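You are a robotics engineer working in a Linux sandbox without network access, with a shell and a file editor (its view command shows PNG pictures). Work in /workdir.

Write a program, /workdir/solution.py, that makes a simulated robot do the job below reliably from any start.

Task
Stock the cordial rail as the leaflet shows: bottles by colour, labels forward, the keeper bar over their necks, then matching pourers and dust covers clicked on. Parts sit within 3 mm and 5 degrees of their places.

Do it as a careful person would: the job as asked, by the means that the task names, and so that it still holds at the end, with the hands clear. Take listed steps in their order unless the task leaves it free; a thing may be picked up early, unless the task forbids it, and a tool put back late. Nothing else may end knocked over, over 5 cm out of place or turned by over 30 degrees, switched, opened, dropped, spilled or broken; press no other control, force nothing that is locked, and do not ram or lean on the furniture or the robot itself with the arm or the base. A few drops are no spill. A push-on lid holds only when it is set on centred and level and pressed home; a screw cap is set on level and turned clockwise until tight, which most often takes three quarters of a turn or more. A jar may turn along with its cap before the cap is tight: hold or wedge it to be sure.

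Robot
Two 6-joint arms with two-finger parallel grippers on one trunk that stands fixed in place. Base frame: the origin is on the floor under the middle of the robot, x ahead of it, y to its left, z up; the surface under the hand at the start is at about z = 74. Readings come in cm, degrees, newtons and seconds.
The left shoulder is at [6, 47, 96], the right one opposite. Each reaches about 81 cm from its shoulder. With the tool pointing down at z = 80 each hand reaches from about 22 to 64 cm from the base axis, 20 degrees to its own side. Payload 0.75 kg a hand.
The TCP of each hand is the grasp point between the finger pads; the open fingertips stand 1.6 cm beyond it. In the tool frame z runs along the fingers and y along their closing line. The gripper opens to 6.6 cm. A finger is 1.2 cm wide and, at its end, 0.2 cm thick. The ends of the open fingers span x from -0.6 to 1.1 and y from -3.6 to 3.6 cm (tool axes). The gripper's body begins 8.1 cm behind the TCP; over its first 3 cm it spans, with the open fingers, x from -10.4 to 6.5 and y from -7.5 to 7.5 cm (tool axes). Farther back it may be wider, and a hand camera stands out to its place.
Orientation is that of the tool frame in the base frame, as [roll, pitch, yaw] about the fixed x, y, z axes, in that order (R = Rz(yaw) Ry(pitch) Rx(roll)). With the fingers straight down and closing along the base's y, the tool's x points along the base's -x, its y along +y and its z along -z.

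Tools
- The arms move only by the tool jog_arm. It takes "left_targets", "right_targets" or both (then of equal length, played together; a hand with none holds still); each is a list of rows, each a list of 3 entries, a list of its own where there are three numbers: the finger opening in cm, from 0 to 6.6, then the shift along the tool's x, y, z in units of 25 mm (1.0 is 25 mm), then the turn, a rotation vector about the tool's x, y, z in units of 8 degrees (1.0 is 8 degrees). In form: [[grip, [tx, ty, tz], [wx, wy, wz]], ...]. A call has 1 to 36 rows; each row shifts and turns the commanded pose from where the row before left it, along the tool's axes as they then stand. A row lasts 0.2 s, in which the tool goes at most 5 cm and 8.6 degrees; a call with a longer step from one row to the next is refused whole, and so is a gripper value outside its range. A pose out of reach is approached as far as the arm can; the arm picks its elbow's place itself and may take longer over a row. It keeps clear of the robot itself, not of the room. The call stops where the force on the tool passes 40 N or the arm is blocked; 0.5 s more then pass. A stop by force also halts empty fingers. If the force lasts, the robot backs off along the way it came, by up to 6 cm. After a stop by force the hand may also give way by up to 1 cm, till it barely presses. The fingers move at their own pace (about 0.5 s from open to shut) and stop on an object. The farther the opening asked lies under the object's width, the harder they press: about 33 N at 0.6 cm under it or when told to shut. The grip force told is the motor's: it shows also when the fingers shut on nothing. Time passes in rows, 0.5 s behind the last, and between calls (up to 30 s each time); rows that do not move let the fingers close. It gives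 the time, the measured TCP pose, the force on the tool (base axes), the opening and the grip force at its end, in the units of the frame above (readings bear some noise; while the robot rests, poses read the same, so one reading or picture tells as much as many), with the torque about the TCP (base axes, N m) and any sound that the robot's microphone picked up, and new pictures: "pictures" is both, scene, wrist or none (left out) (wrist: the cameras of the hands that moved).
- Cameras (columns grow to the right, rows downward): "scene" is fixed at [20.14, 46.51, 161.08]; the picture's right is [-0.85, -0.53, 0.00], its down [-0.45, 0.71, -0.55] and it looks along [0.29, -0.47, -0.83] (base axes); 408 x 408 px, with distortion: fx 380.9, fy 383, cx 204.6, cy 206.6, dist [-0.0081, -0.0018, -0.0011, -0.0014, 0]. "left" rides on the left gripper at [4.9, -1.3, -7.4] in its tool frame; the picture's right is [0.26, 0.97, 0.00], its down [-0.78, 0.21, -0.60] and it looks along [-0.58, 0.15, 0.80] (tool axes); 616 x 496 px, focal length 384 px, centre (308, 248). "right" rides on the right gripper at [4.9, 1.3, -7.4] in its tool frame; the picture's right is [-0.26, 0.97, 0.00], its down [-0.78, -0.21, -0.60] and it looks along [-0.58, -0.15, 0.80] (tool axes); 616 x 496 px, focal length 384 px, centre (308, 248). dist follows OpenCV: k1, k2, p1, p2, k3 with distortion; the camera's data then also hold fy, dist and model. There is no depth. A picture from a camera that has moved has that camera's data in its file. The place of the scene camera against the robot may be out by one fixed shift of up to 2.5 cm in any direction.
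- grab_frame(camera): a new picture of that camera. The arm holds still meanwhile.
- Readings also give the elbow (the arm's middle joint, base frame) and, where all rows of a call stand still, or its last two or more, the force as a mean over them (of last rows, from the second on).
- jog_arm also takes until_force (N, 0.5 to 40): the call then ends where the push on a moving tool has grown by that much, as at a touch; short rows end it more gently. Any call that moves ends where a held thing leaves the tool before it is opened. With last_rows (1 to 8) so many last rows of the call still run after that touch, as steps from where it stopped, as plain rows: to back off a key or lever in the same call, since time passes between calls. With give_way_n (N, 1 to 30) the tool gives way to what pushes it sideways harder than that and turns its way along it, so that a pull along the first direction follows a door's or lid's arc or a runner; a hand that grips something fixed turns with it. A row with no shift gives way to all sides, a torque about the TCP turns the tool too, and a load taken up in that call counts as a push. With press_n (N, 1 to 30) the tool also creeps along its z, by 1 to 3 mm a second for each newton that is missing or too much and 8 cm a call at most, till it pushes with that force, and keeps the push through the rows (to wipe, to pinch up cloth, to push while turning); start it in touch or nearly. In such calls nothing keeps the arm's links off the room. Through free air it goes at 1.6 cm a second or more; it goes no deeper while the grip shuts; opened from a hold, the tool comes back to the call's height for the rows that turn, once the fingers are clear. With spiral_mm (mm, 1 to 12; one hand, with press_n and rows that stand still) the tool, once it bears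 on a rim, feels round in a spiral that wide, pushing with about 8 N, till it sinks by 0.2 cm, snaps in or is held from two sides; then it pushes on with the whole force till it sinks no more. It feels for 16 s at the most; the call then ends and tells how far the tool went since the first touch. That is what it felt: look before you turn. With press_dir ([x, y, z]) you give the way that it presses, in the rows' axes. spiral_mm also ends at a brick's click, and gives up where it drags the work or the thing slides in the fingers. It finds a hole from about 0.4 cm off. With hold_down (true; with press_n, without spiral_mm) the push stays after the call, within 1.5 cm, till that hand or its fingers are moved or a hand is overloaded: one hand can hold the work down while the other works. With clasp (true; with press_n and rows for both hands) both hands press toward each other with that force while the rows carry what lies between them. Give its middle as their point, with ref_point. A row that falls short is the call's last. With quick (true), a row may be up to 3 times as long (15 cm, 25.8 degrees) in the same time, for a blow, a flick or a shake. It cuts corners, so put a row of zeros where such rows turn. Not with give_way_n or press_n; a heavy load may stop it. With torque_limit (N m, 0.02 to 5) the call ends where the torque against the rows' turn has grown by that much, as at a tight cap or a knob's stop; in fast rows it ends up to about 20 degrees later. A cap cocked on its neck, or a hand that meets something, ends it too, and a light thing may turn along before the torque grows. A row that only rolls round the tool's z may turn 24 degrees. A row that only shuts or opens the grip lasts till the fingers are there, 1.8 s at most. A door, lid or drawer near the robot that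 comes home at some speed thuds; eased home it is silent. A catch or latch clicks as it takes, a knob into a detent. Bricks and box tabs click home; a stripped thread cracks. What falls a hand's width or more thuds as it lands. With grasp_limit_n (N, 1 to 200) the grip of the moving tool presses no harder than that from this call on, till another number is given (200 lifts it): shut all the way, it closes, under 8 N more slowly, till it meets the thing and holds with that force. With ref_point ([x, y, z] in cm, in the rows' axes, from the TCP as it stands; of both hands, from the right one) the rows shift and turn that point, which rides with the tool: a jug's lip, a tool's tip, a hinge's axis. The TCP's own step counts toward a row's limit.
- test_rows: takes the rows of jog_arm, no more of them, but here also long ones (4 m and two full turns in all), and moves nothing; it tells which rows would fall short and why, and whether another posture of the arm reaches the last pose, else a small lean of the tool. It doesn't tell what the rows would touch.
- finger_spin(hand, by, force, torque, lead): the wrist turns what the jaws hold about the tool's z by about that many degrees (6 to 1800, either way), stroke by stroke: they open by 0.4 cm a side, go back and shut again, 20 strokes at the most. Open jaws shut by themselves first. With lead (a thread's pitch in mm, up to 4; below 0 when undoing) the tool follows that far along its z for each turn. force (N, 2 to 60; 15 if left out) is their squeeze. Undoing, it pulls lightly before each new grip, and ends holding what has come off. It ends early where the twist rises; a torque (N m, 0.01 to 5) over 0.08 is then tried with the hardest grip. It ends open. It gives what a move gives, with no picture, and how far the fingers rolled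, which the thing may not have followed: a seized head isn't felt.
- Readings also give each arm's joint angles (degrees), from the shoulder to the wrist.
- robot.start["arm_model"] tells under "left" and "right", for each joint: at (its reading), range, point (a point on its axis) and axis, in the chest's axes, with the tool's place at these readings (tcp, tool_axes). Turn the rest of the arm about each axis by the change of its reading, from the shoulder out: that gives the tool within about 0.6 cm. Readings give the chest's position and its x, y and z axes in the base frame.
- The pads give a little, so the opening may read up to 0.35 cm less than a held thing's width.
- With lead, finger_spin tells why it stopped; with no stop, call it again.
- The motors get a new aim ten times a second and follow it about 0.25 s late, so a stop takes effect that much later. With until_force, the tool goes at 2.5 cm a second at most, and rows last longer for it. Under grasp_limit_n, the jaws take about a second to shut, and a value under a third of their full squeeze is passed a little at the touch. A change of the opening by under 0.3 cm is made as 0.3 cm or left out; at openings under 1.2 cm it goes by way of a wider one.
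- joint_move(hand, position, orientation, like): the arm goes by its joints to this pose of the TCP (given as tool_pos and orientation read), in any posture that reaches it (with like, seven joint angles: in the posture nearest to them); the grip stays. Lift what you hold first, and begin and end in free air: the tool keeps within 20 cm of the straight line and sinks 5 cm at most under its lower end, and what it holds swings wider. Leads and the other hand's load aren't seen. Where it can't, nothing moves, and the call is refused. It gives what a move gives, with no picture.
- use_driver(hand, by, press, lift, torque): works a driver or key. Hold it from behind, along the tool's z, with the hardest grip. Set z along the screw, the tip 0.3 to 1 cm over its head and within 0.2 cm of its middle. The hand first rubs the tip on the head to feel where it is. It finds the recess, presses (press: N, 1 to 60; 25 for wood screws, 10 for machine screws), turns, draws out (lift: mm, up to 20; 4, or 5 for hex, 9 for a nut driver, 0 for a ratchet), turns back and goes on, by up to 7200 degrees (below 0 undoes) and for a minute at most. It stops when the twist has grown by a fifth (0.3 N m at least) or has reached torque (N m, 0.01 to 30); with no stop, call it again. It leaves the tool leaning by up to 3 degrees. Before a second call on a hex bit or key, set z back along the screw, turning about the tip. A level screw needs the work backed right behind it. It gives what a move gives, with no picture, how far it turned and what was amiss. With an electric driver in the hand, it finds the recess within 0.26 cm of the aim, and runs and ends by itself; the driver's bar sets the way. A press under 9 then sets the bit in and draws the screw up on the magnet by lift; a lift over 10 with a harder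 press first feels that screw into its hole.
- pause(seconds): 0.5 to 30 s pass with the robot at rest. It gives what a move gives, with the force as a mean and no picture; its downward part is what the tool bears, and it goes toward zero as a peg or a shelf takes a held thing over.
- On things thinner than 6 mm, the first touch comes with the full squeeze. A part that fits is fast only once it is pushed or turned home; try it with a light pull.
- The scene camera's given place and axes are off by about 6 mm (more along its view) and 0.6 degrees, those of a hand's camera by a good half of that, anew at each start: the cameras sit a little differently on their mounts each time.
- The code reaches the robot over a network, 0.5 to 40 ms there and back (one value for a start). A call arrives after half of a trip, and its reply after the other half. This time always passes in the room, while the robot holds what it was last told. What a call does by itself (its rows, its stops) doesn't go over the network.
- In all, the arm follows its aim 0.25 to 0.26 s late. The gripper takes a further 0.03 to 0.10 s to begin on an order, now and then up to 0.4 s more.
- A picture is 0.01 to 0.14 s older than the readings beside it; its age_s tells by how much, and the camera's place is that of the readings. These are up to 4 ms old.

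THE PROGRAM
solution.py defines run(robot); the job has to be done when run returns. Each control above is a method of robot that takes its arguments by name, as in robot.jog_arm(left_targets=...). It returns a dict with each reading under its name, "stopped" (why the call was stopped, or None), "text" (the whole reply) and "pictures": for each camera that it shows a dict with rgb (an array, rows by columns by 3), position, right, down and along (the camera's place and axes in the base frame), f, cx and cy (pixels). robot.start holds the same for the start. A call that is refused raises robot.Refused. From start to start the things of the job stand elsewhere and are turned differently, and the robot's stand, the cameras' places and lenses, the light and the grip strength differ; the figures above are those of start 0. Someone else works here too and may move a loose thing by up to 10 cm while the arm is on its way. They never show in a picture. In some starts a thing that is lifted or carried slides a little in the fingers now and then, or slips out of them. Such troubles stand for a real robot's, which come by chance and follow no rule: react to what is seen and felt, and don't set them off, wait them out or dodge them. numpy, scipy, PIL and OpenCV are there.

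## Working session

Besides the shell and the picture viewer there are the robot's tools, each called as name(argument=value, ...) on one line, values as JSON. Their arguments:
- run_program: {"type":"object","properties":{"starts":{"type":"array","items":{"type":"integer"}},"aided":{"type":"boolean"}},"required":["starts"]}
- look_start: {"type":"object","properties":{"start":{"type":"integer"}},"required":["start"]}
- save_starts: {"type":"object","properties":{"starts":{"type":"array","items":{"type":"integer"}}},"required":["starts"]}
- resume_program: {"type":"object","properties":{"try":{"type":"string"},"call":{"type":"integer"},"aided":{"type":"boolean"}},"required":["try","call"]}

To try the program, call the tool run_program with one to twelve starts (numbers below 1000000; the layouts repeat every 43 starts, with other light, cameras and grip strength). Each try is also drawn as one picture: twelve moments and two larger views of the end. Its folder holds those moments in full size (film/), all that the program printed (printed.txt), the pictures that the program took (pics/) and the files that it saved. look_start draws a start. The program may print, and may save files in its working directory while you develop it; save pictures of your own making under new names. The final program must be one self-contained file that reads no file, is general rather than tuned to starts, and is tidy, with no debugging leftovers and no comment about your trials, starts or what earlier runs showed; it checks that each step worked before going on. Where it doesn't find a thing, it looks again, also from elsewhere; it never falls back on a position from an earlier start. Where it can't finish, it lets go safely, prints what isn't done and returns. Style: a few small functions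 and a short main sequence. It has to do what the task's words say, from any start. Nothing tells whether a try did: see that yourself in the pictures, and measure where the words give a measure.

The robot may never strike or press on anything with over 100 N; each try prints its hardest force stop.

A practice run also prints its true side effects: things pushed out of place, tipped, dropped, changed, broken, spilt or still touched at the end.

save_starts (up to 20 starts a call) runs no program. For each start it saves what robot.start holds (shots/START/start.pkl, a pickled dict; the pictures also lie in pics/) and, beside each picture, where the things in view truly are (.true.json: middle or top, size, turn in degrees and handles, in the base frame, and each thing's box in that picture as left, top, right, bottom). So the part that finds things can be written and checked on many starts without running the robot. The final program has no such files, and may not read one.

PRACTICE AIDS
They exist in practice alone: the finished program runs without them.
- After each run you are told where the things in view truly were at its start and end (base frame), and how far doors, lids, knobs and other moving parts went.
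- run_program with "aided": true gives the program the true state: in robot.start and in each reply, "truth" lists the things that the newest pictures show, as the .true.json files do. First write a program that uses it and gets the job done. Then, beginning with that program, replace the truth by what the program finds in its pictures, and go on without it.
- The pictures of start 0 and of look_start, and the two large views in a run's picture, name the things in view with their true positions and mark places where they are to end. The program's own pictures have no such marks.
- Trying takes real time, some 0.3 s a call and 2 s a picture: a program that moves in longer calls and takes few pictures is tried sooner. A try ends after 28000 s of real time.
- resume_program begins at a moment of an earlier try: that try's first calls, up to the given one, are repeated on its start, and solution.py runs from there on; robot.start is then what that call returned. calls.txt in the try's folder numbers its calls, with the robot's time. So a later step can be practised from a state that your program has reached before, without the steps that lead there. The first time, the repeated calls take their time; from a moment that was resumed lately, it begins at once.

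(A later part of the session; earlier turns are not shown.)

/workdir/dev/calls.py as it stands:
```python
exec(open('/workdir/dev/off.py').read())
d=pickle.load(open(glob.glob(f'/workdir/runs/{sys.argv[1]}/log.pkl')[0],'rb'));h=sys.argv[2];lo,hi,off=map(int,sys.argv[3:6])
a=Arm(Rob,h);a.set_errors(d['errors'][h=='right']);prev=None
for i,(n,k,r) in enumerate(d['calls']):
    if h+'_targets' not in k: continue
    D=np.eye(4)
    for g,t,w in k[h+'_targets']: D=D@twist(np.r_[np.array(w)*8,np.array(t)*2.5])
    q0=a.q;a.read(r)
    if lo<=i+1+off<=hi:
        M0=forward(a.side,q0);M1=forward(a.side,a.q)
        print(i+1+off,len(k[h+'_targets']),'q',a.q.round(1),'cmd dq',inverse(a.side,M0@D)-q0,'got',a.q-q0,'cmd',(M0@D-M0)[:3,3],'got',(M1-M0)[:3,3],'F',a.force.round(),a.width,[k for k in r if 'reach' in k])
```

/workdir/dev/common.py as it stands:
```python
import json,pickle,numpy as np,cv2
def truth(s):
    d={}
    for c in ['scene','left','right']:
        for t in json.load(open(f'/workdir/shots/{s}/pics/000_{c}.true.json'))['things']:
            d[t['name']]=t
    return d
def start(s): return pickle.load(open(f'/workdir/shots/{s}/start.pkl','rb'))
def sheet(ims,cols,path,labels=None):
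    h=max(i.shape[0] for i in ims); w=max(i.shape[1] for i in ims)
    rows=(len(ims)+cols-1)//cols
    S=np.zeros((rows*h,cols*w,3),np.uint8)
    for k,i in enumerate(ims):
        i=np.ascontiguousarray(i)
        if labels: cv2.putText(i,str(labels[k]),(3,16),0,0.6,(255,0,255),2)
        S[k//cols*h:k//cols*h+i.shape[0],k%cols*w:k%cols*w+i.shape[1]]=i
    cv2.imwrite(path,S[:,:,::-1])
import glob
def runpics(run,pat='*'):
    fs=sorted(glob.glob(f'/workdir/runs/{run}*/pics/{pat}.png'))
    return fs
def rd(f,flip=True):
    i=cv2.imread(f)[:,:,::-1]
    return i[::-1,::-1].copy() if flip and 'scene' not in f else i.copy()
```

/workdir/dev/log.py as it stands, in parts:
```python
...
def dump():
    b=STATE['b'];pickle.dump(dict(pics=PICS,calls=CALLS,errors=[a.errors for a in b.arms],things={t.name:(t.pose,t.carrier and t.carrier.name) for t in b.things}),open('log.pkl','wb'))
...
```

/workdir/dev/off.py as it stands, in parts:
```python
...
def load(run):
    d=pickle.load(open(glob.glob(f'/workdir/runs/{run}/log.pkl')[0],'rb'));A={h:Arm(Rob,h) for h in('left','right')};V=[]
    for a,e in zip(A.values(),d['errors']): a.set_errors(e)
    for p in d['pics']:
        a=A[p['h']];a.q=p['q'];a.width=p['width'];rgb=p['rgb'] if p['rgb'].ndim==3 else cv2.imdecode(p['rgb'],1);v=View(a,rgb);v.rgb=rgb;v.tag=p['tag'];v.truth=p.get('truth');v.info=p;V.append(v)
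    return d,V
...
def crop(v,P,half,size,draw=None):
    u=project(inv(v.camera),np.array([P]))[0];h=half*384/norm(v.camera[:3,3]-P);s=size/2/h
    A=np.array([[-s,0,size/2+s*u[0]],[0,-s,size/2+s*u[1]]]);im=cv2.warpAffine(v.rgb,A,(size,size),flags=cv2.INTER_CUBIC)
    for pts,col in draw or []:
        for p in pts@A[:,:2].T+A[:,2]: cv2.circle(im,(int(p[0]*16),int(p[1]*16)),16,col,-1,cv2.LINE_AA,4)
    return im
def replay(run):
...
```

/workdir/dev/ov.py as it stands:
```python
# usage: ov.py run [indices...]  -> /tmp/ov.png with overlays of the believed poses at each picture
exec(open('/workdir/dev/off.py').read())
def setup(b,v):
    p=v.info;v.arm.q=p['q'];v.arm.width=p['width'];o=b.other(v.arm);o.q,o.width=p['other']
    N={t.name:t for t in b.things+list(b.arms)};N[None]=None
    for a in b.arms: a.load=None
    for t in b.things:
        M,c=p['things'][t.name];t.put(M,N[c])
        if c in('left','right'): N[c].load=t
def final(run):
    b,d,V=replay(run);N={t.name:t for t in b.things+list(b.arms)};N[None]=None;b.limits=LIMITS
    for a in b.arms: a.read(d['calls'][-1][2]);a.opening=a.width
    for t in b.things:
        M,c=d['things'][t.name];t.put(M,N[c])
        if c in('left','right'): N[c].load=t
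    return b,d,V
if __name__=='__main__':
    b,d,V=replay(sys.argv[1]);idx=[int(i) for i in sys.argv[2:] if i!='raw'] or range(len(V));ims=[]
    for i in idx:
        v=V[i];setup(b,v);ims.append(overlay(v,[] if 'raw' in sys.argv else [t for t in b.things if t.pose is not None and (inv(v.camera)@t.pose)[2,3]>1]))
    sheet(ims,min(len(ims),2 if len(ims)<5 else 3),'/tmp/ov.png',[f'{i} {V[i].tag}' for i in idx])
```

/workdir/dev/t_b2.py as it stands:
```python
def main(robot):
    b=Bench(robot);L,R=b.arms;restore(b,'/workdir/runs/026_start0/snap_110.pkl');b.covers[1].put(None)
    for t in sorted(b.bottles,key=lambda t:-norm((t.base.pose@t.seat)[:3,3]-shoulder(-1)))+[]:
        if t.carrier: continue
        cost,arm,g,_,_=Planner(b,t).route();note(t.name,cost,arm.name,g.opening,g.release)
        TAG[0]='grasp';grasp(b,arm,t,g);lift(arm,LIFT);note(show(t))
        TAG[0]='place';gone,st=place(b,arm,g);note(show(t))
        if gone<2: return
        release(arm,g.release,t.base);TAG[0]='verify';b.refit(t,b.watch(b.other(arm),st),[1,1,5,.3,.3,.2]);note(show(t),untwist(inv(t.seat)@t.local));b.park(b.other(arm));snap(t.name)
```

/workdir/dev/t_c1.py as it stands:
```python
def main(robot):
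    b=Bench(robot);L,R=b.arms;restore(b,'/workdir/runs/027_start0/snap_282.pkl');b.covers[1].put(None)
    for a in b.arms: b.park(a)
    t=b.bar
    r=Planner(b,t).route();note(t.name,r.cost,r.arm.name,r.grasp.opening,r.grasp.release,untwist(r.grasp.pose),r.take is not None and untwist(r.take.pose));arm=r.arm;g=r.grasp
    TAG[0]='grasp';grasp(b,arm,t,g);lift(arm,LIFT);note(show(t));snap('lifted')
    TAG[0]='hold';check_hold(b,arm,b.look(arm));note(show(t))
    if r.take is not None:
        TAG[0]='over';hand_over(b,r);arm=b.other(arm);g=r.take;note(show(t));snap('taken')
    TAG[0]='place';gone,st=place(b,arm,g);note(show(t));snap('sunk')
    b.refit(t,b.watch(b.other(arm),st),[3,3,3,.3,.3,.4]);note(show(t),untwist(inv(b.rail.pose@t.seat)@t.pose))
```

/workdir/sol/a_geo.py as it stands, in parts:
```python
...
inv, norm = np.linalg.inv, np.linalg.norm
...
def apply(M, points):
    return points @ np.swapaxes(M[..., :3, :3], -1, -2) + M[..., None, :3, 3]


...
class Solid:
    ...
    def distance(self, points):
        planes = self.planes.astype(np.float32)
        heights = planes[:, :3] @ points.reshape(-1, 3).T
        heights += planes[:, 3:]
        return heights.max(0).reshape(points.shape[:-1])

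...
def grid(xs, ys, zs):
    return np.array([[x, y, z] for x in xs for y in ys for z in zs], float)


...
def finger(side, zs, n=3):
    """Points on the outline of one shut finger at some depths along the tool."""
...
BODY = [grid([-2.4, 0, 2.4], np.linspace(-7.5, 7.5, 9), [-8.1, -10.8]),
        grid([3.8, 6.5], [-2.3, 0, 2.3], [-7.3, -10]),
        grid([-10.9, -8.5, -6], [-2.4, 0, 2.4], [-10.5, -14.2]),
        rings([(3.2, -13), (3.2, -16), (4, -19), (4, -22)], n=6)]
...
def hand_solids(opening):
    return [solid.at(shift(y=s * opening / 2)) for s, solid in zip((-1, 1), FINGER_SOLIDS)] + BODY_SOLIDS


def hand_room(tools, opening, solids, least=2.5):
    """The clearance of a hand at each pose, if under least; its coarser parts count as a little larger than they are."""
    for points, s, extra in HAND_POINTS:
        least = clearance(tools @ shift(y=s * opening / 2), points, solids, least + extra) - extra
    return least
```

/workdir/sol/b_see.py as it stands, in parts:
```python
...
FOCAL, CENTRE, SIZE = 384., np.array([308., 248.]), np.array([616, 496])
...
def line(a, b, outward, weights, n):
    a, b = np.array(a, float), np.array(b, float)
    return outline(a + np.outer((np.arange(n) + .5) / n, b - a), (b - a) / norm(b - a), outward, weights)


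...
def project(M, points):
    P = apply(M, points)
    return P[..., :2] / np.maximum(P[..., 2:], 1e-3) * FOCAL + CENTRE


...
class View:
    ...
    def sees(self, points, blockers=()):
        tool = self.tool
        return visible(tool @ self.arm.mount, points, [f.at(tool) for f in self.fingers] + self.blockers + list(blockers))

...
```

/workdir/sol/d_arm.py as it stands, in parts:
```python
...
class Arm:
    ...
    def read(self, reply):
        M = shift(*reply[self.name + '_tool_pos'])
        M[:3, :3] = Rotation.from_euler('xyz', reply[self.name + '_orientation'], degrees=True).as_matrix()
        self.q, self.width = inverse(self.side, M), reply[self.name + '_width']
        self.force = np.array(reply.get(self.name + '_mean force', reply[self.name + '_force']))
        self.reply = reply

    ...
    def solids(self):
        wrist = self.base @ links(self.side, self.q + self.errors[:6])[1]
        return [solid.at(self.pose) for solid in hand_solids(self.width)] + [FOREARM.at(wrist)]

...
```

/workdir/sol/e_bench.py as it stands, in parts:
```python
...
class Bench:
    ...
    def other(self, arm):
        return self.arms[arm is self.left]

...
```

View /tmp/ov.png

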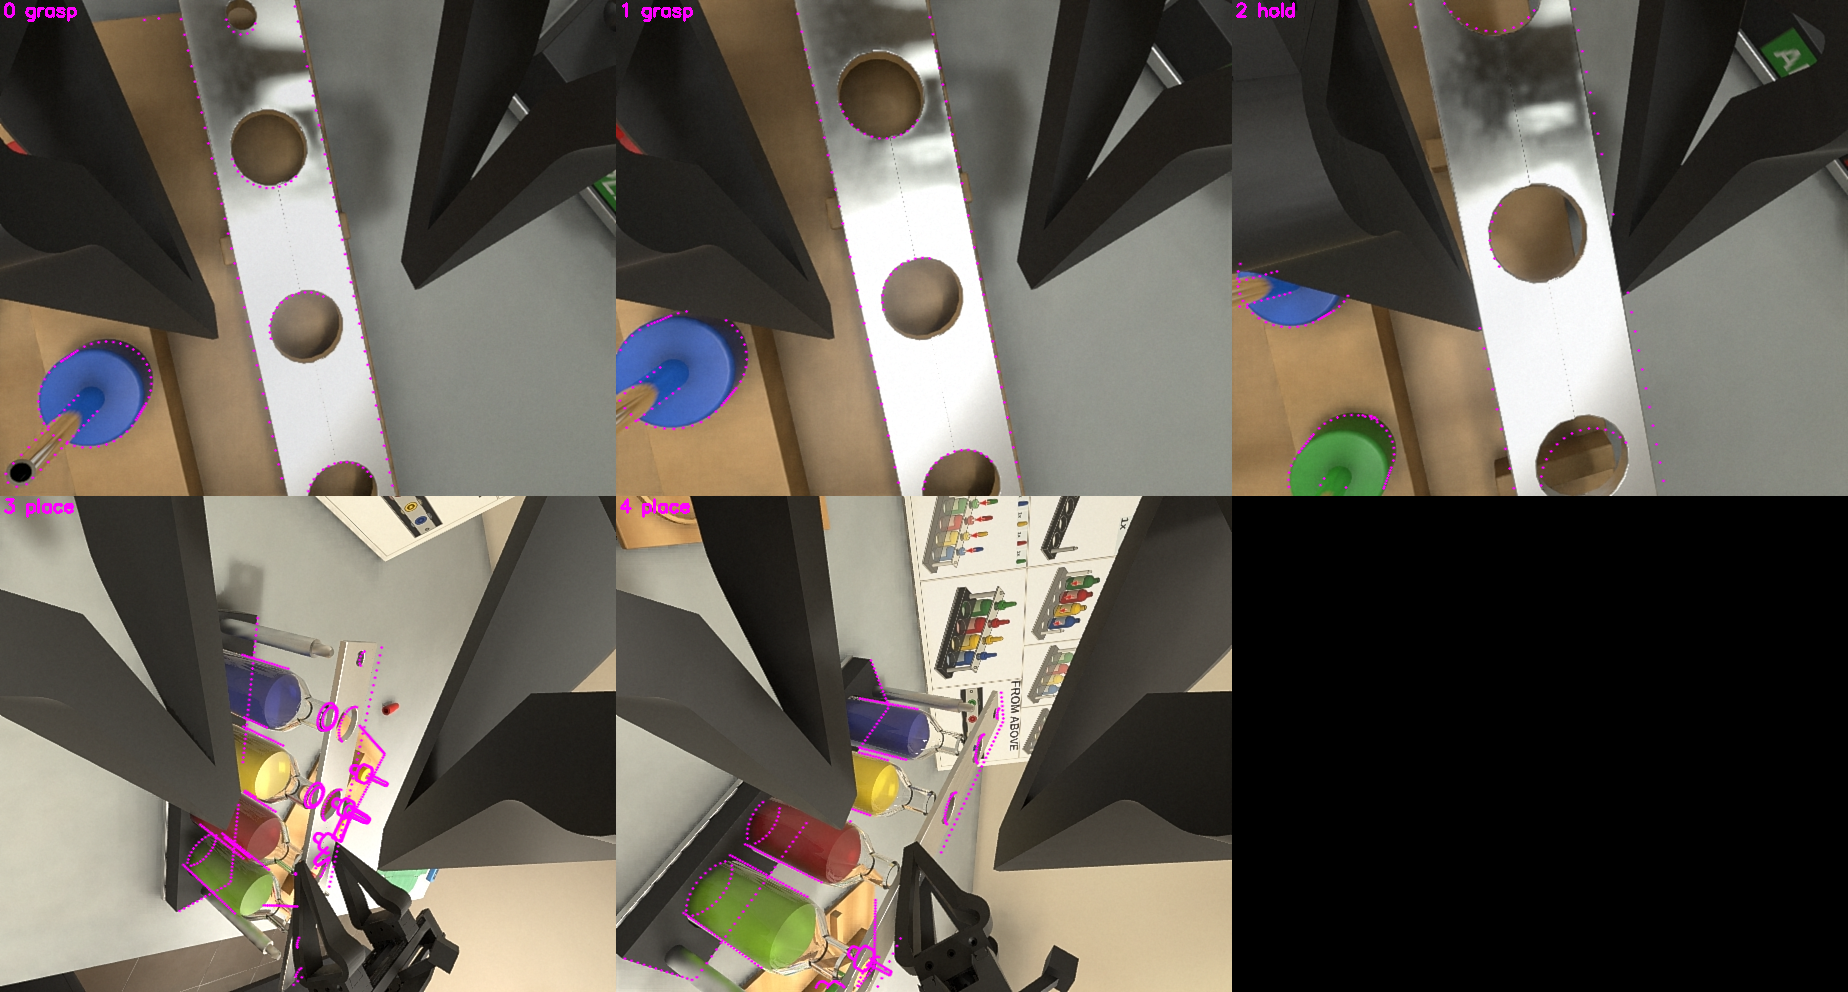

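```bash
cd /workdir && python3 dev/calls.py 028_start0 right 286 306 282 | cut -c1-250; python3 dev/ov.py 028_start0 1 2 raw
```

```text
286 26 q [ 58.4  32.3 105.1 -55.3  41.6 -67.9] cmd dq [ 50.2   49.75   1.1  -57.59 -41.88 -78.74] got [ 49.47  49.49   0.21 -57.98 -41.03 -78.7 ] cmd [  2.83  27.88 -28.67] got [  3.72  27.76 -27.97] F [-0.  0.  2.] 5.4 []
288 2 q [ 58.4  32.4 105.5 -56.7  41.7 -67.7] cmd dq [-0.31  0.09  0.16 -1.15  0.38  0.2 ] got [ 0.04  0.08  0.31 -1.46  0.06  0.2 ] cmd [ 0.34 -0.36  0.04] got [ 0.13 -0.12 -0.01] F [ 0. -0.  2.] 5.4 []
289 3 q [ 57.4  35.1 104.  -58.2  40.8 -67. ] cmd dq [-1.33  2.74 -2.22 -1.5  -1.3   1.42] got [-0.98  2.73 -1.47 -1.47 -0.86  0.71] cmd [ 1.35  0.31 -1.16] got [ 0.89 -0.05 -1.45] F [-3. -4.  3.] 5.4 []
290 2 q [ 57.9  33.9 105.1 -57.1  41.7 -67. ] cmd dq [ 1.05 -2.71  1.95  1.87  1.2  -1.21] got [ 0.53 -1.21  1.12  1.14  0.93 -0.  ] cmd [-1.16 -0.32  1.2 ] got [-0.68 -0.39  0.43] F [ 4.  4. -5.] 5.4 []
291 3 q [ 57.1  35.1 103.7 -57.8  40.6 -66.6] cmd dq [-1.35  2.73 -2.23 -1.53 -1.27  1.42] got [-0.8   1.2  -1.36 -0.77 -1.09  0.33] cmd [ 1.35  0.27 -1.18] got [ 0.85  0.4  -0.38] F [-3. -4.  4.] 5.4 []
293 2 q [ 57.5  34.7 104.7 -57.2  41.4 -67.1] cmd dq [ 0.93 -1.8   1.66  0.91  1.06 -1.11] got [ 0.39 -0.4   0.99  0.64  0.78 -0.4 ] cmd [-0.96 -0.34  0.71] got [-0.6  -0.52 -0.11] F [ 4.  5. -4.] 5.4 []
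294 3 q [ 56.8  36.1 103.2 -58.7  40.5 -66. ] cmd dq [-1.34  2.74 -2.24 -1.53 -1.27  1.42] got [-0.74  1.31 -1.5  -1.52 -0.97  1.02] cmd [ 1.34  0.25 -1.19] got [ 0.98  0.48 -0.32] F [-3. -4.  4.] 5.4 []
295 2 q [ 57.5  34.7 104.7 -57.3  41.3 -67.3] cmd dq [ 1.26 -2.67  2.18  1.77  1.28 -1.81] got [ 0.65 -1.31  1.48  1.45  0.85 -1.28] cmd [-1.34 -0.34  1.11] got [-0.92 -0.48  0.32] F [ 4.  4. -5.] 5.4 []
296 3 q [ 56.5  36.1 103.2 -58.1  40.3 -67.1] cmd dq [-1.34  2.74 -2.25 -1.53 -1.26  1.41] got [-0.97  1.32 -1.55 -0.84 -1.02  0.21] cmd [ 1.34  0.25 -1.19] got [ 1.01  0.34 -0.39] F [-3. -5.  3.] 5.4 []
297 2 q [ 57.6  34.7 104.9 -57.7  41.4 -66.9] cmd dq [ 1.57 -2.69  2.26  1.15  1.44 -0.76] got [ 1.16 -1.31  1.75  0.41  1.07  0.22] cmd [-1.43 -0.2   1.18] got [-1.11 -0.34  0.36] F [ 3.  5. -4.] 5.4 []
298 3 q [ 56.9  36.2 103.4 -59.4  40.4 -65.3] cmd dq [-1.33  2.74 -2.25 -1.53 -1.26  1.42] got [-0.75  1.48 -1.48 -1.67 -0.97  1.62] cmd [ 1.34  0.26 -1.2 ] got [ 0.97  0.43 -0.45] F [-3. -4.  3.] 5.4 []
299 4 q [ 55.1  39.1 101.1 -61.6  39.  -64.8] cmd dq [-1.88  3.45 -2.13 -2.33 -1.63  1.11] got [-1.81  2.91 -2.38 -2.19 -1.39  0.46] cmd [ 1.57 -0.23 -1.8 ] got [ 1.72  0.02 -1.24] F [-6. -4.  8.] 5.4 []
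300 3 q [ 55.   39.2 100.8 -61.1  38.9 -65.4] cmd dq [ 0.  0.  0. -0. -0.  0.] got [-0.07  0.03 -0.25  0.46 -0.08 -0.61] cmd [-0.  0. -0.] got [0.05 0.08 0.02] F [-5. -4.  9.] 3.76 []
301 1 q [ 55.   39.1 100.9 -61.1  39.  -65.4] cmd dq [ 0.15 -2.24  0.47  0.23  0.64 -1.11] got [-0.01 -0.05  0.1   0.    0.06  0.02] cmd [0.14 0.2  1.71] got [-0.02 -0.07 -0.  ] F [ 3.  4. -7.] 3.76 []
302 1 q [ 55.   38.3 101.  -60.4  39.3 -66.1] cmd dq [ 0.01 -0.84  0.06  0.84  0.27 -1.06] got [-0.01 -0.83  0.09  0.74  0.3  -0.67] cmd [0.   0.06 0.6 ] got [0.02 0.02 0.59] F [ 2.  4. -6.] 3.76 []
303 1 q [ 55.   37.5 101.1 -59.6  39.7 -67. ] cmd dq [ 0.02 -0.8   0.06  0.84  0.26 -1.24] got [-0.   -0.82  0.09  0.8   0.42 -0.94] cmd [-0.02  0.05  0.56] got [ 0.   -0.02  0.58] F [ 4.  6. -6.] 3.76 []
304 2 q [ 55.   36.4 101.1 -57.8  40.2 -69.6] cmd dq [ 0.02 -1.13  0.08  1.16  0.33 -1.77] got [ 0.03 -1.03  0.04  1.71  0.52 -2.54] cmd [-0.03  0.08  0.79] got [-0.13 -0.    0.67] F [ 2.  2. -6.] 3.76 []
305 3 q [ 55.   34.2 101.4 -57.1  40.7 -71. ] cmd dq [-0.01 -2.1   0.09  1.68  0.77 -2.32] got [-0.05 -2.23  0.3   0.79  0.51 -1.46] cmd [0.04 0.12 1.56] got [0.16 0.13 1.67] F [ 4.  5. -5.] 3.76 []
```

View /workdir/runs/028_start0/film.png

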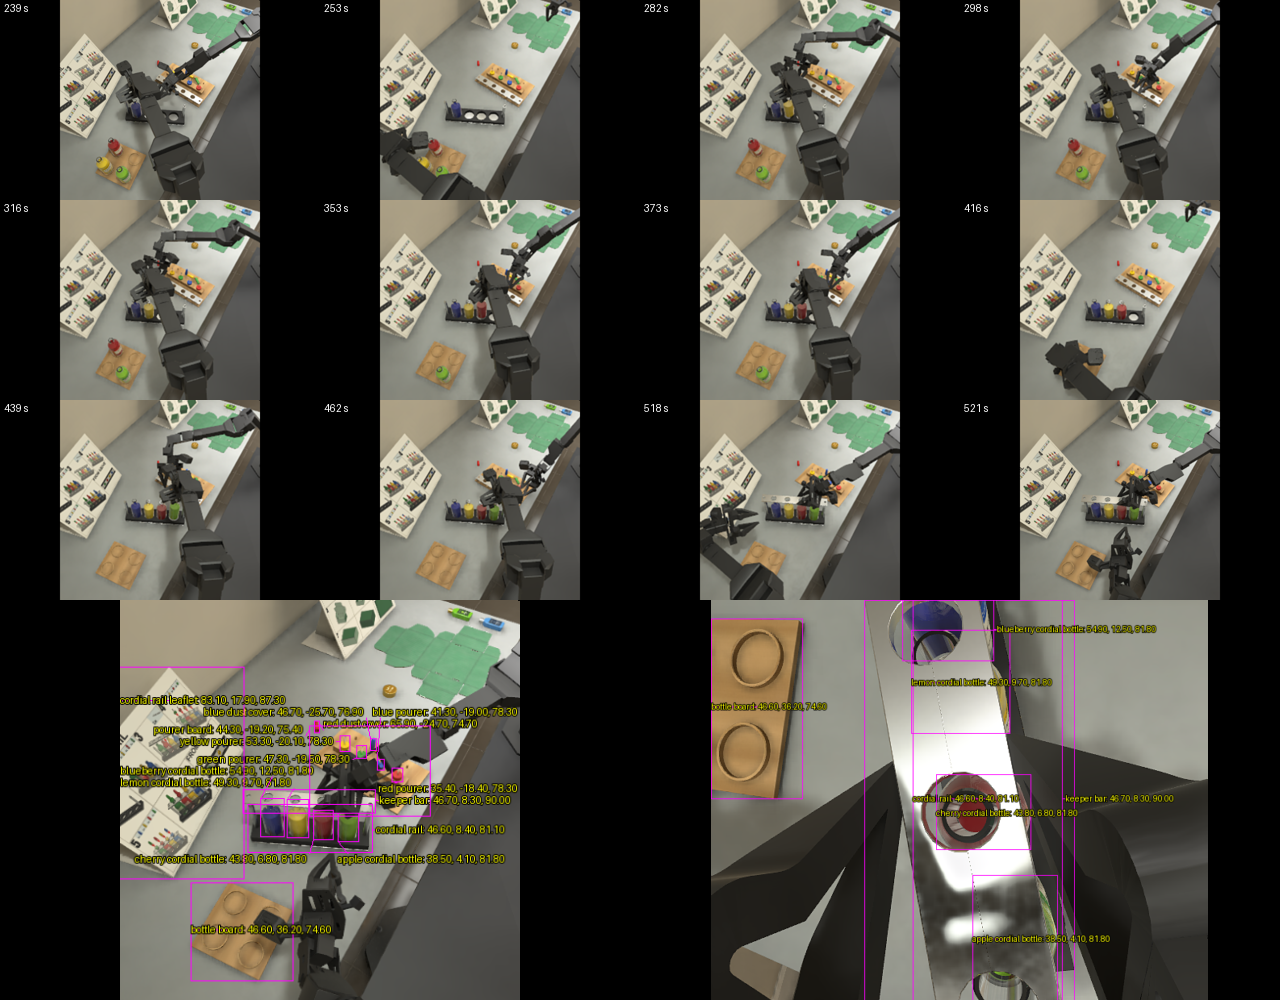

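```bash
cd /workdir/dev && cat > /tmp/c1.py <<'EOF'
exec(open('/workdir/dev/ov.py').read().split("if __name__")[0])
b,d,V=replay('028_start0');setup(b,V[1]);R=b.right
R.read(d['calls'][299-283][2]);T=R.pose;print(T)
for t in b.things:
    if t.pose is None: continue
    P=apply(inv(T)@t.pose,t.points)
    ds=[s.distance(P.astype(np.float32)) for s in hand_solids(5.4)]
    i=np.argmin([x.min() for x in ds]);print(t.name,i,ds[i].min().round(2),P[ds[i].argmin()], hand_room(T[None],5.4,t.solids()))
print(apply(inv(b.board.pose)@T,grid([-.25,.9],[-2.7,2.7],[1.66])))
EOF
python3 /tmp/c1.py; ls /workdir/runs/028_start0/film
```

```text
[[  0.76  -0.09   0.65  42.52]
 [ -0.07  -1.    -0.06 -12.38]
 [  0.65   0.    -0.76  77.03]
 [  0.     0.     0.     1.  ]]
rail 2 3.86 [-6.26 -9.86 -5.32] [2.5]
board 0 1.28 [-2.67 -2.17 -1.32] [0.76]
keeper bar 1 0.56 [0.28 2.14 1.56] [0.56]
green bottle 2 6.14 [  1.15 -13.64  -8.53] [2.5]
red bottle 2 9.27 [  4.96 -16.77  -5.18] [2.5]
yellow bottle 2 12.52 [  9.08 -20.02  -1.82] [2.5]
blue bottle 2 15.86 [ 13.04 -23.36   1.62] [2.5]
green pourer 1 3.28 [4.1  6.03 2.37] [2.5]
red pourer 2 0.58 [-2.08  6.78 -7.52] [0.07]
yellow pourer 1 8.0 [7.79 6.84 6.92] [2.5]
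blue pourer 1 1.7 [ 0.04  5.51 -1.09] [1.46]
green dust cover 2 6.23 [-4.27 10.94 -1.87] [2.5]
yellow dust cover 1 8.59 [-0.39 12.02  1.19] [2.5]
blue dust cover 1 9.43 [ 5.06 12.44  2.77] [2.5]
[[-1.93  9.44  1.6 ]
 [-1.9   4.04  1.61]
 [-1.05  9.45  2.34]
 [-1.02  4.05  2.36]]
00_239s.png
01_253s.png
02_282s.png
03_298s.png
04_316s.png
05_353s.png
06_373s.png
07_416s.png
08_439s.png
09_462s.png
10_518s.png
11_521s.png
```

View /tmp/ov.png

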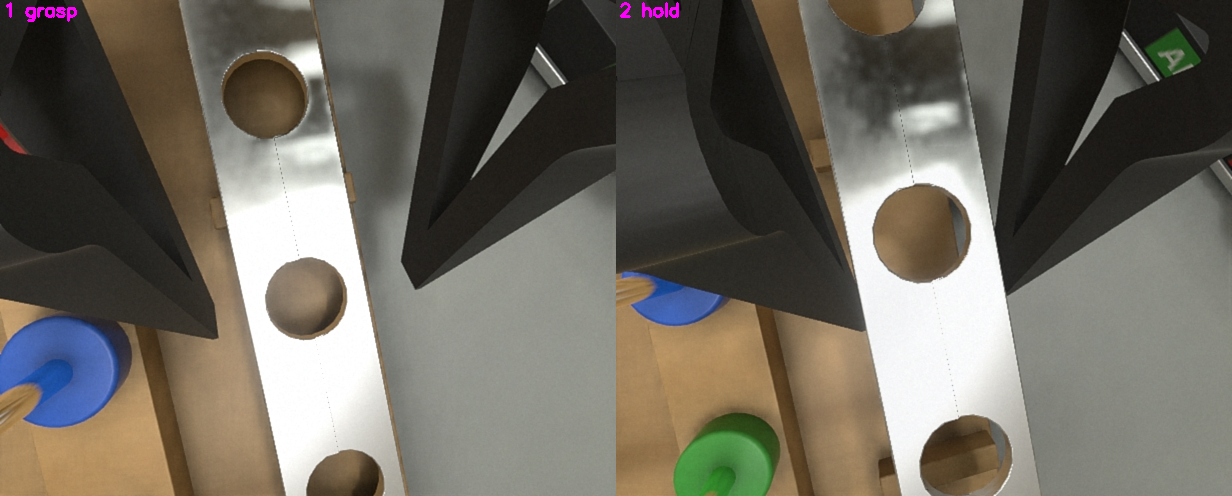

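```bash
cd /workdir/dev && cat >> /tmp/c1.py <<'EOF'
for t in b.pourers+b.covers:
    if t.pose is None: continue
    x=V[1].truth.get(t.name);print(t.name,apply(t.pose,np.array([[0,0,0],[0,0,3.15],[0,0,6.3]])).ravel(),x and (x['centre'],x['size'],x['tilt']))
print(b.board.pose, V[1].truth['keeper bar'])
EOF
python3 /tmp/c1.py | tail -n 13
```

```text
 [-1.05  9.45  2.34]
 [-1.02  4.05  2.36]]
green pourer [ 47.63 -19.69  75.12  47.61 -19.72  78.27  47.59 -19.75  81.41] ([47.3, -19.5, 78.3], [2.8, 2.8, 6.3], 0)
red pourer [ 35.6  -18.53  75.12  35.64 -18.53  78.27  35.69 -18.54  81.42] ([35.3, -18.4, 78.3], [2.8, 2.8, 6.3], 0)
yellow pourer [ 53.63 -20.3   75.14  53.59 -20.3   78.29  53.56 -20.3   81.44] ([53.2, -20.1, 78.3], [2.8, 2.8, 6.3], 0)
blue pourer [ 41.63 -19.11  75.11  41.63 -19.14  78.26  41.62 -19.16  81.41] ([41.3, -19.0, 78.3], [2.8, 2.8, 6.3], 0)
green dust cover [ 40.38 -25.38  75.69  38.   -23.34  75.43  35.61 -21.29  75.17] ([38.5, -23.8, 75.5], [1.6, 1.6, 4.2], 94)
yellow dust cover [ 41.83 -25.14  75.66  44.97 -25.23  75.43  48.11 -25.33  75.2 ] ([43.6, -25.0, 75.5], [1.6, 1.6, 4.2], 94)
blue dust cover [ 47.   -25.91  74.73  47.   -25.91  77.88  47.   -25.92  81.03] ([46.7, -25.7, 76.9], [1.6, 1.6, 4.2], 0)
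[[  1.     0.1    0.    44.64]
 [ -0.1    1.     0.   -19.37]
 [  0.     0.     1.    74.  ]
 [  0.     0.     0.     1.  ]] {'name': 'keeper bar', 'centre': [44.9, -12.8, 76.2], 'size': [29.4, 3.8, 0.5], 'yaw': -5.0, 'tilt': 0, 'foot_top_z': [76.0, 76.5]}
```

```bash
cd /workdir/dev && python3 - <<'EOF'
import pickle
d=pickle.load(open('/workdir/runs/028_start0/log.pkl','rb'))
for i in range(294,306):
    n,k,r=d['calls'][i-283]
    if 'right_force' in r: print(i,r['right_force'],r['right_torque'],r.get('right_mean force'))
EOF
```

```text
294 [-2.6, -4.2, 3.9] [-0.08, 0.01, -0.06] None
295 [4.0, 4.5, -5.0] [0.09, 0.04, 0.06] None
296 [-2.8, -4.8, 2.8] [-0.09, 0.02, -0.01] None
297 [3.0, 4.6, -4.3] [0.0, 0.0, 0.12] None
298 [-3.3, -3.6, 3.3] [-0.12, 0.04, -0.04] None
299 [-5.6, -4.3, 8.3] [-0.44, 0.45, -0.1] None
300 [-4.3, -4.0, 8.8] [-0.44, 0.08, -0.08] [-4.75, -3.79, 9.22]
301 [3.4, 4.4, -7.3] [0.07, 0.02, 0.14] None
302 [2.2, 4.5, -6.4] [0.13, 0.02, 0.05] None
303 [3.7, 5.5, -6.1] [0.11, 0.0, 0.03] None
304 [2.2, 2.2, -5.5] [0.14, 0.01, 0.07] None
305 [4.1, 4.7, -5.1] [0.12, -0.02, 0.02] None
```

```bash
cd /workdir/dev && cat > /tmp/c2.py <<'EOF'
exec(open('/workdir/dev/ov.py').read().split("if __name__")[0])
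out=[]
for run in ['027_start0','026_start0','028_start0']:
    b,d,V=replay(run)
    for i,v in enumerate(V):
        setup(b,v);o=b.other(v.arm);T=o.pose;P=apply(T,BODY[0]);u=project(inv(v.camera),P)
        inside=(abs(u-CENTRE)<SIZE/2).all(1).mean()
        if inside>.6 and (inv(v.camera)@T)[2,3]>5: out.append((inside,run,i,v,T,o.width))
print([(round(x[0],2),x[1],x[2]) for x in out])
ims=[]
for _,run,i,v,T,w in sorted(out,key=lambda x:-x[0])[:4]:
    pts=[(project(inv(v.camera),apply(T,BODY[0][BODY[0][:,2]>-9])),(255,0,255)),(project(inv(v.camera),apply(T,BODY[1])),(0,255,0)),(project(inv(v.camera),apply(T,BODY[2])),(0,255,255))]
    v.rgb=(255*(v.rgb/255.)**.55).astype(np.uint8)
    ims.append(crop(v,apply(T,np.array([[0,0,-7.]]))[0],11,700,pts))
sheet(ims,2,'/tmp/ov.png',[str(i) for i in range(len(ims))])
EOF
python3 /tmp/c2.py
```

```text
[(np.float64(0.67), '027_start0', 3), (np.float64(0.74), '027_start0', 4), (np.float64(0.63), '027_start0', 7), (np.float64(0.69), '027_start0', 11), (np.float64(0.8), '027_start0', 12), (np.float64(0.61), '027_start0', 15), (np.float64(0.7), '026_start0', 5)]
```

View /tmp/ov.png

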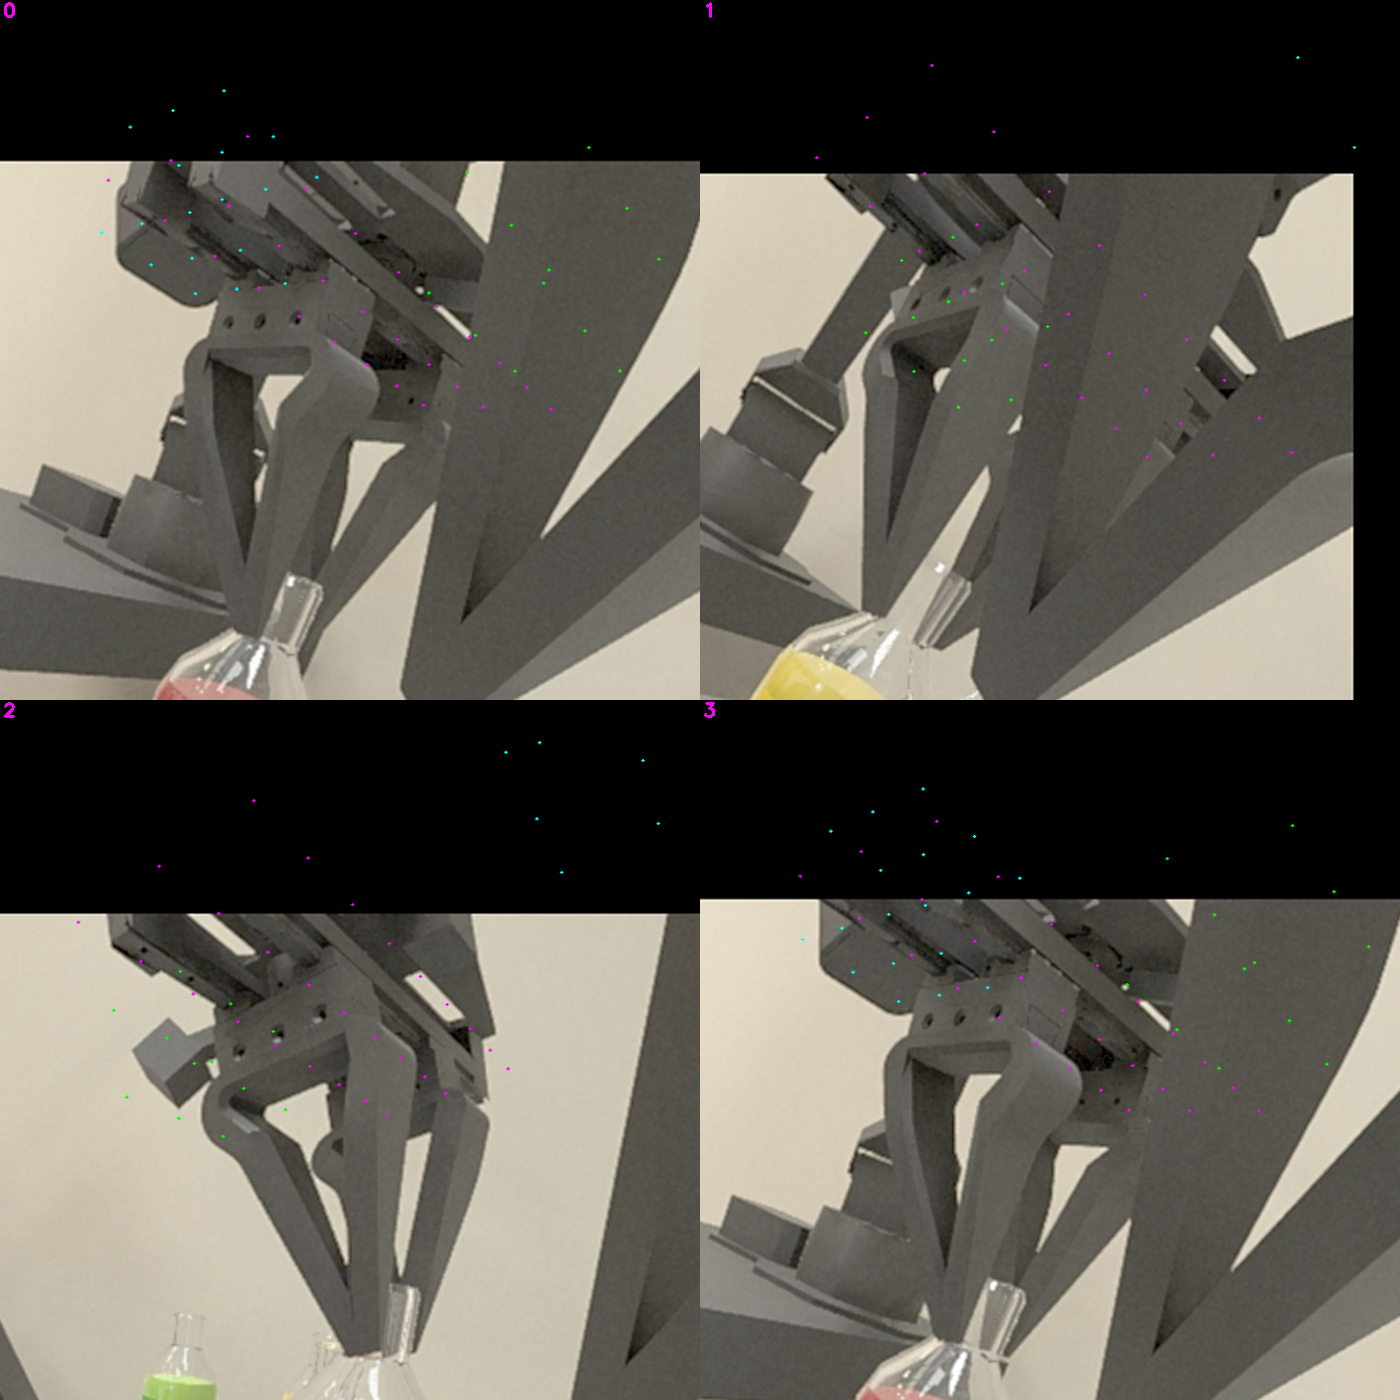

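```bash
cd /workdir/dev && cat > /tmp/c3.py <<'EOF'
exec(open('/workdir/dev/ov.py').read().split("if __name__")[0])
out=[]
for run in ['027_start0','026_start0','028_start0']:
    b,d,V=replay(run)
    for i,v in enumerate(V):
        setup(b,v);o=b.other(v.arm);T=o.pose;P=apply(T,grid([-2.5,2.5],[-4,4],[-8,-4,0]))
        seen=v.sees.__func__(type('X',(),dict(tool=v.tool,arm=v.arm,fingers=v.fingers,blockers=[]))(),P).mean();e=(inv(T)@v.camera)[:3,3]
        if seen>.6: out.append((seen,run,i,v,T,o.width,e));print(run,i,round(seen,2),e,o.width)
pickle.dump([(x[1],x[2],x[3].rgb,inv(x[3].camera)@x[4],x[5],x[6]) for x in out],open('/tmp/fv.pkl','wb'))
EOF
python3 /tmp/c3.py; cat fing.py | head -30
```

```text
027_start0 11 0.75 [15.78 16.9   0.87] 1.98
027_start0 12 0.75 [15.61 17.68  0.57] 1.98
027_start0 15 0.67 [15.93 17.41  2.25] 3.57
026_start0 2 0.92 [ -9.92 -19.34   4.19] 2.05
026_start0 5 0.92 [ -9.29 -19.66   3.82] 2.05
026_start0 6 0.83 [ -9.6  -19.2    6.19] 3.57
028_start0 3 0.83 [ 22.48 -21.43   3.41] 3.76
028_start0 4 0.75 [  0.42 -25.35 -11.18] 3.76
from trk import *
from common import *
def fmodel(g,w):
    xa,ya,xb,yb,zt,xb2,yb2,xa2,ya2,ya1=g;E=[]
    for s in(-1,1):
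        f=lambda x,y,z:[x,s*(w/2+y),z]
        E.append(seg(f(xb,yb,zt),f(xb2,yb2,-3),[-.6,-s,0],30))
        E.append(seg(f(xa,ya,zt),f(xa2,ya2,-1),[1,s*.1,.5],20))
        E.append(seg(f(xa,ya1,zt),f(xb,yb,zt),[0,-s,0],8))
    X,Tn,O=[np.concatenate(e) for e in zip(*E)]
    return X,Tn,O
log=pickle.load(open(f'../runs/009_start1/log.pkl','rb'));l=[l for l in log if l.get('tag')=='finger'][0]
M=inv(camof(l['pic']))@mof(l['r'],'left')
def pp(x,y,z): return np.array([615,495])-proj(app(M,np.array([[x,y,z]])))[0]
def ld(p,a,b): t=(b-a)/np.linalg.norm(b-a);return t[0]*(p[1]-a[1])-t[1]*(p[0]-a[0])
def res(g):
    xa,ya,xb,yb,zt,xb2,yb2,xa2,ya2,ya1=g;r=[]
    B=lambda s,w:pp(xb,s*(w/2+yb),zt);A=lambda s,w:pp(xa,s*(w/2+ya),zt);B2=lambda s,w:pp(xb2,s*(w/2+yb2),-3);A2=lambda s,w:pp(xa2,s*(w/2+ya2),-1)
    r=np.r_[B(1,6.59)-[197,268],A(1,6.59)-[180,298],B(-1,6.59)-[437,324],A(-1,6.59)-[440,361],B(1,2)-[276,286],A(1,2)-[263,318],A(-1,2)-[345,337],
      ld([147,0],B(1,6.59),B2(1,6.59)),ld([254,0],B(1,2),B2(1,2)),ld([604,0],B(-1,6.59),B2(-1,6.59)),ld([0,197],A(1,6.59),A2(1,6.59)),ld([48,177],A(1,2),A2(1,2)),ld([616,346],A(-1,6.59),A2(-1,6.59)),ld([548,288],A(-1,2),A2(-1,2)),ya1]
    return r
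g=gn(res,np.array([.4,.1,-.4,0,1.6,-1.5,0,1.5,1.5,0]),its=10).x;print(g,res(g))
sets=[]
for run in('24','1','34'):
    log=pickle.load(open(f'../runs/009_start{run}/log.pkl','rb'))
    for h in SG: sets.append([(l['pic'],mof(l['r'],h),l['r'][h+'_width']) for l in log if l.get('tag')=='finger' and l['h']==h and l['r'][h+'_width']>2.5])
for s in range(46):
    st=start(s)
    for h in SG: sets.append([(st['pictures'][h],mof(st,h),st[h+'_width'])])
Ms=[inv(camof(S_[0][0]))@S_[0][1] for S_ in sets];xs=np.zeros((len(sets),7));sig=np.array([.2,.2,.2,.22,.22,.22,.2])
```

```bash
cd /workdir/dev && cat > /tmp/c4.py <<'EOF'
exec(open('/workdir/dev/off.py').read())
F=pickle.load(open('/tmp/fv.pkl','rb'));ims=[]
for k in (0,3,6,7):
    run,i,rgb,M,w,e=F[k];rgb=(255*(rgb/255.)**.5).astype(np.uint8)
    c=project(M,np.array([[0,0,-4.]]))[0];up=project(M,np.array([[0,0,-5.]]))[0]-c;s=800/17*M[2,3]/384
    up/=norm(up);Rm=np.array([[-up[1],up[0]],[-up[0],-up[1]]])*s;A=np.c_[Rm,np.array([400,400])-Rm@c]
    im=cv2.warpAffine(rgb,A,(800,800),flags=cv2.INTER_CUBIC)
    def L(a,b,col):
        u=project(M,np.array([a,b],float))@A[:,:2].T+A[:,2];cv2.line(im,tuple((u[0]*16).astype(int)),tuple((u[1]*16).astype(int)),col,1,cv2.LINE_AA,4)
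    for sd in(-1,1):
        P=[finger(sd,[z],2)+[0,sd*w/2,0] for z in(1.66,-5.5,-8.1)]
        for p in P:
            for a,b in((0,1),(1,3),(3,2),(2,0)): L(p[a],p[b],(255,0,255))
        for p,q in zip(P,P[1:]):
            for a in range(4): L(p[a],q[a],(255,0,255))
    ims.append(im);print(k,A,e,w)
sheet(ims,2,'/tmp/ov.png',[str(i) for i in range(len(ims))])
EOF
python3 /tmp/c4.py >/dev/null
```

```text
(no output)
```

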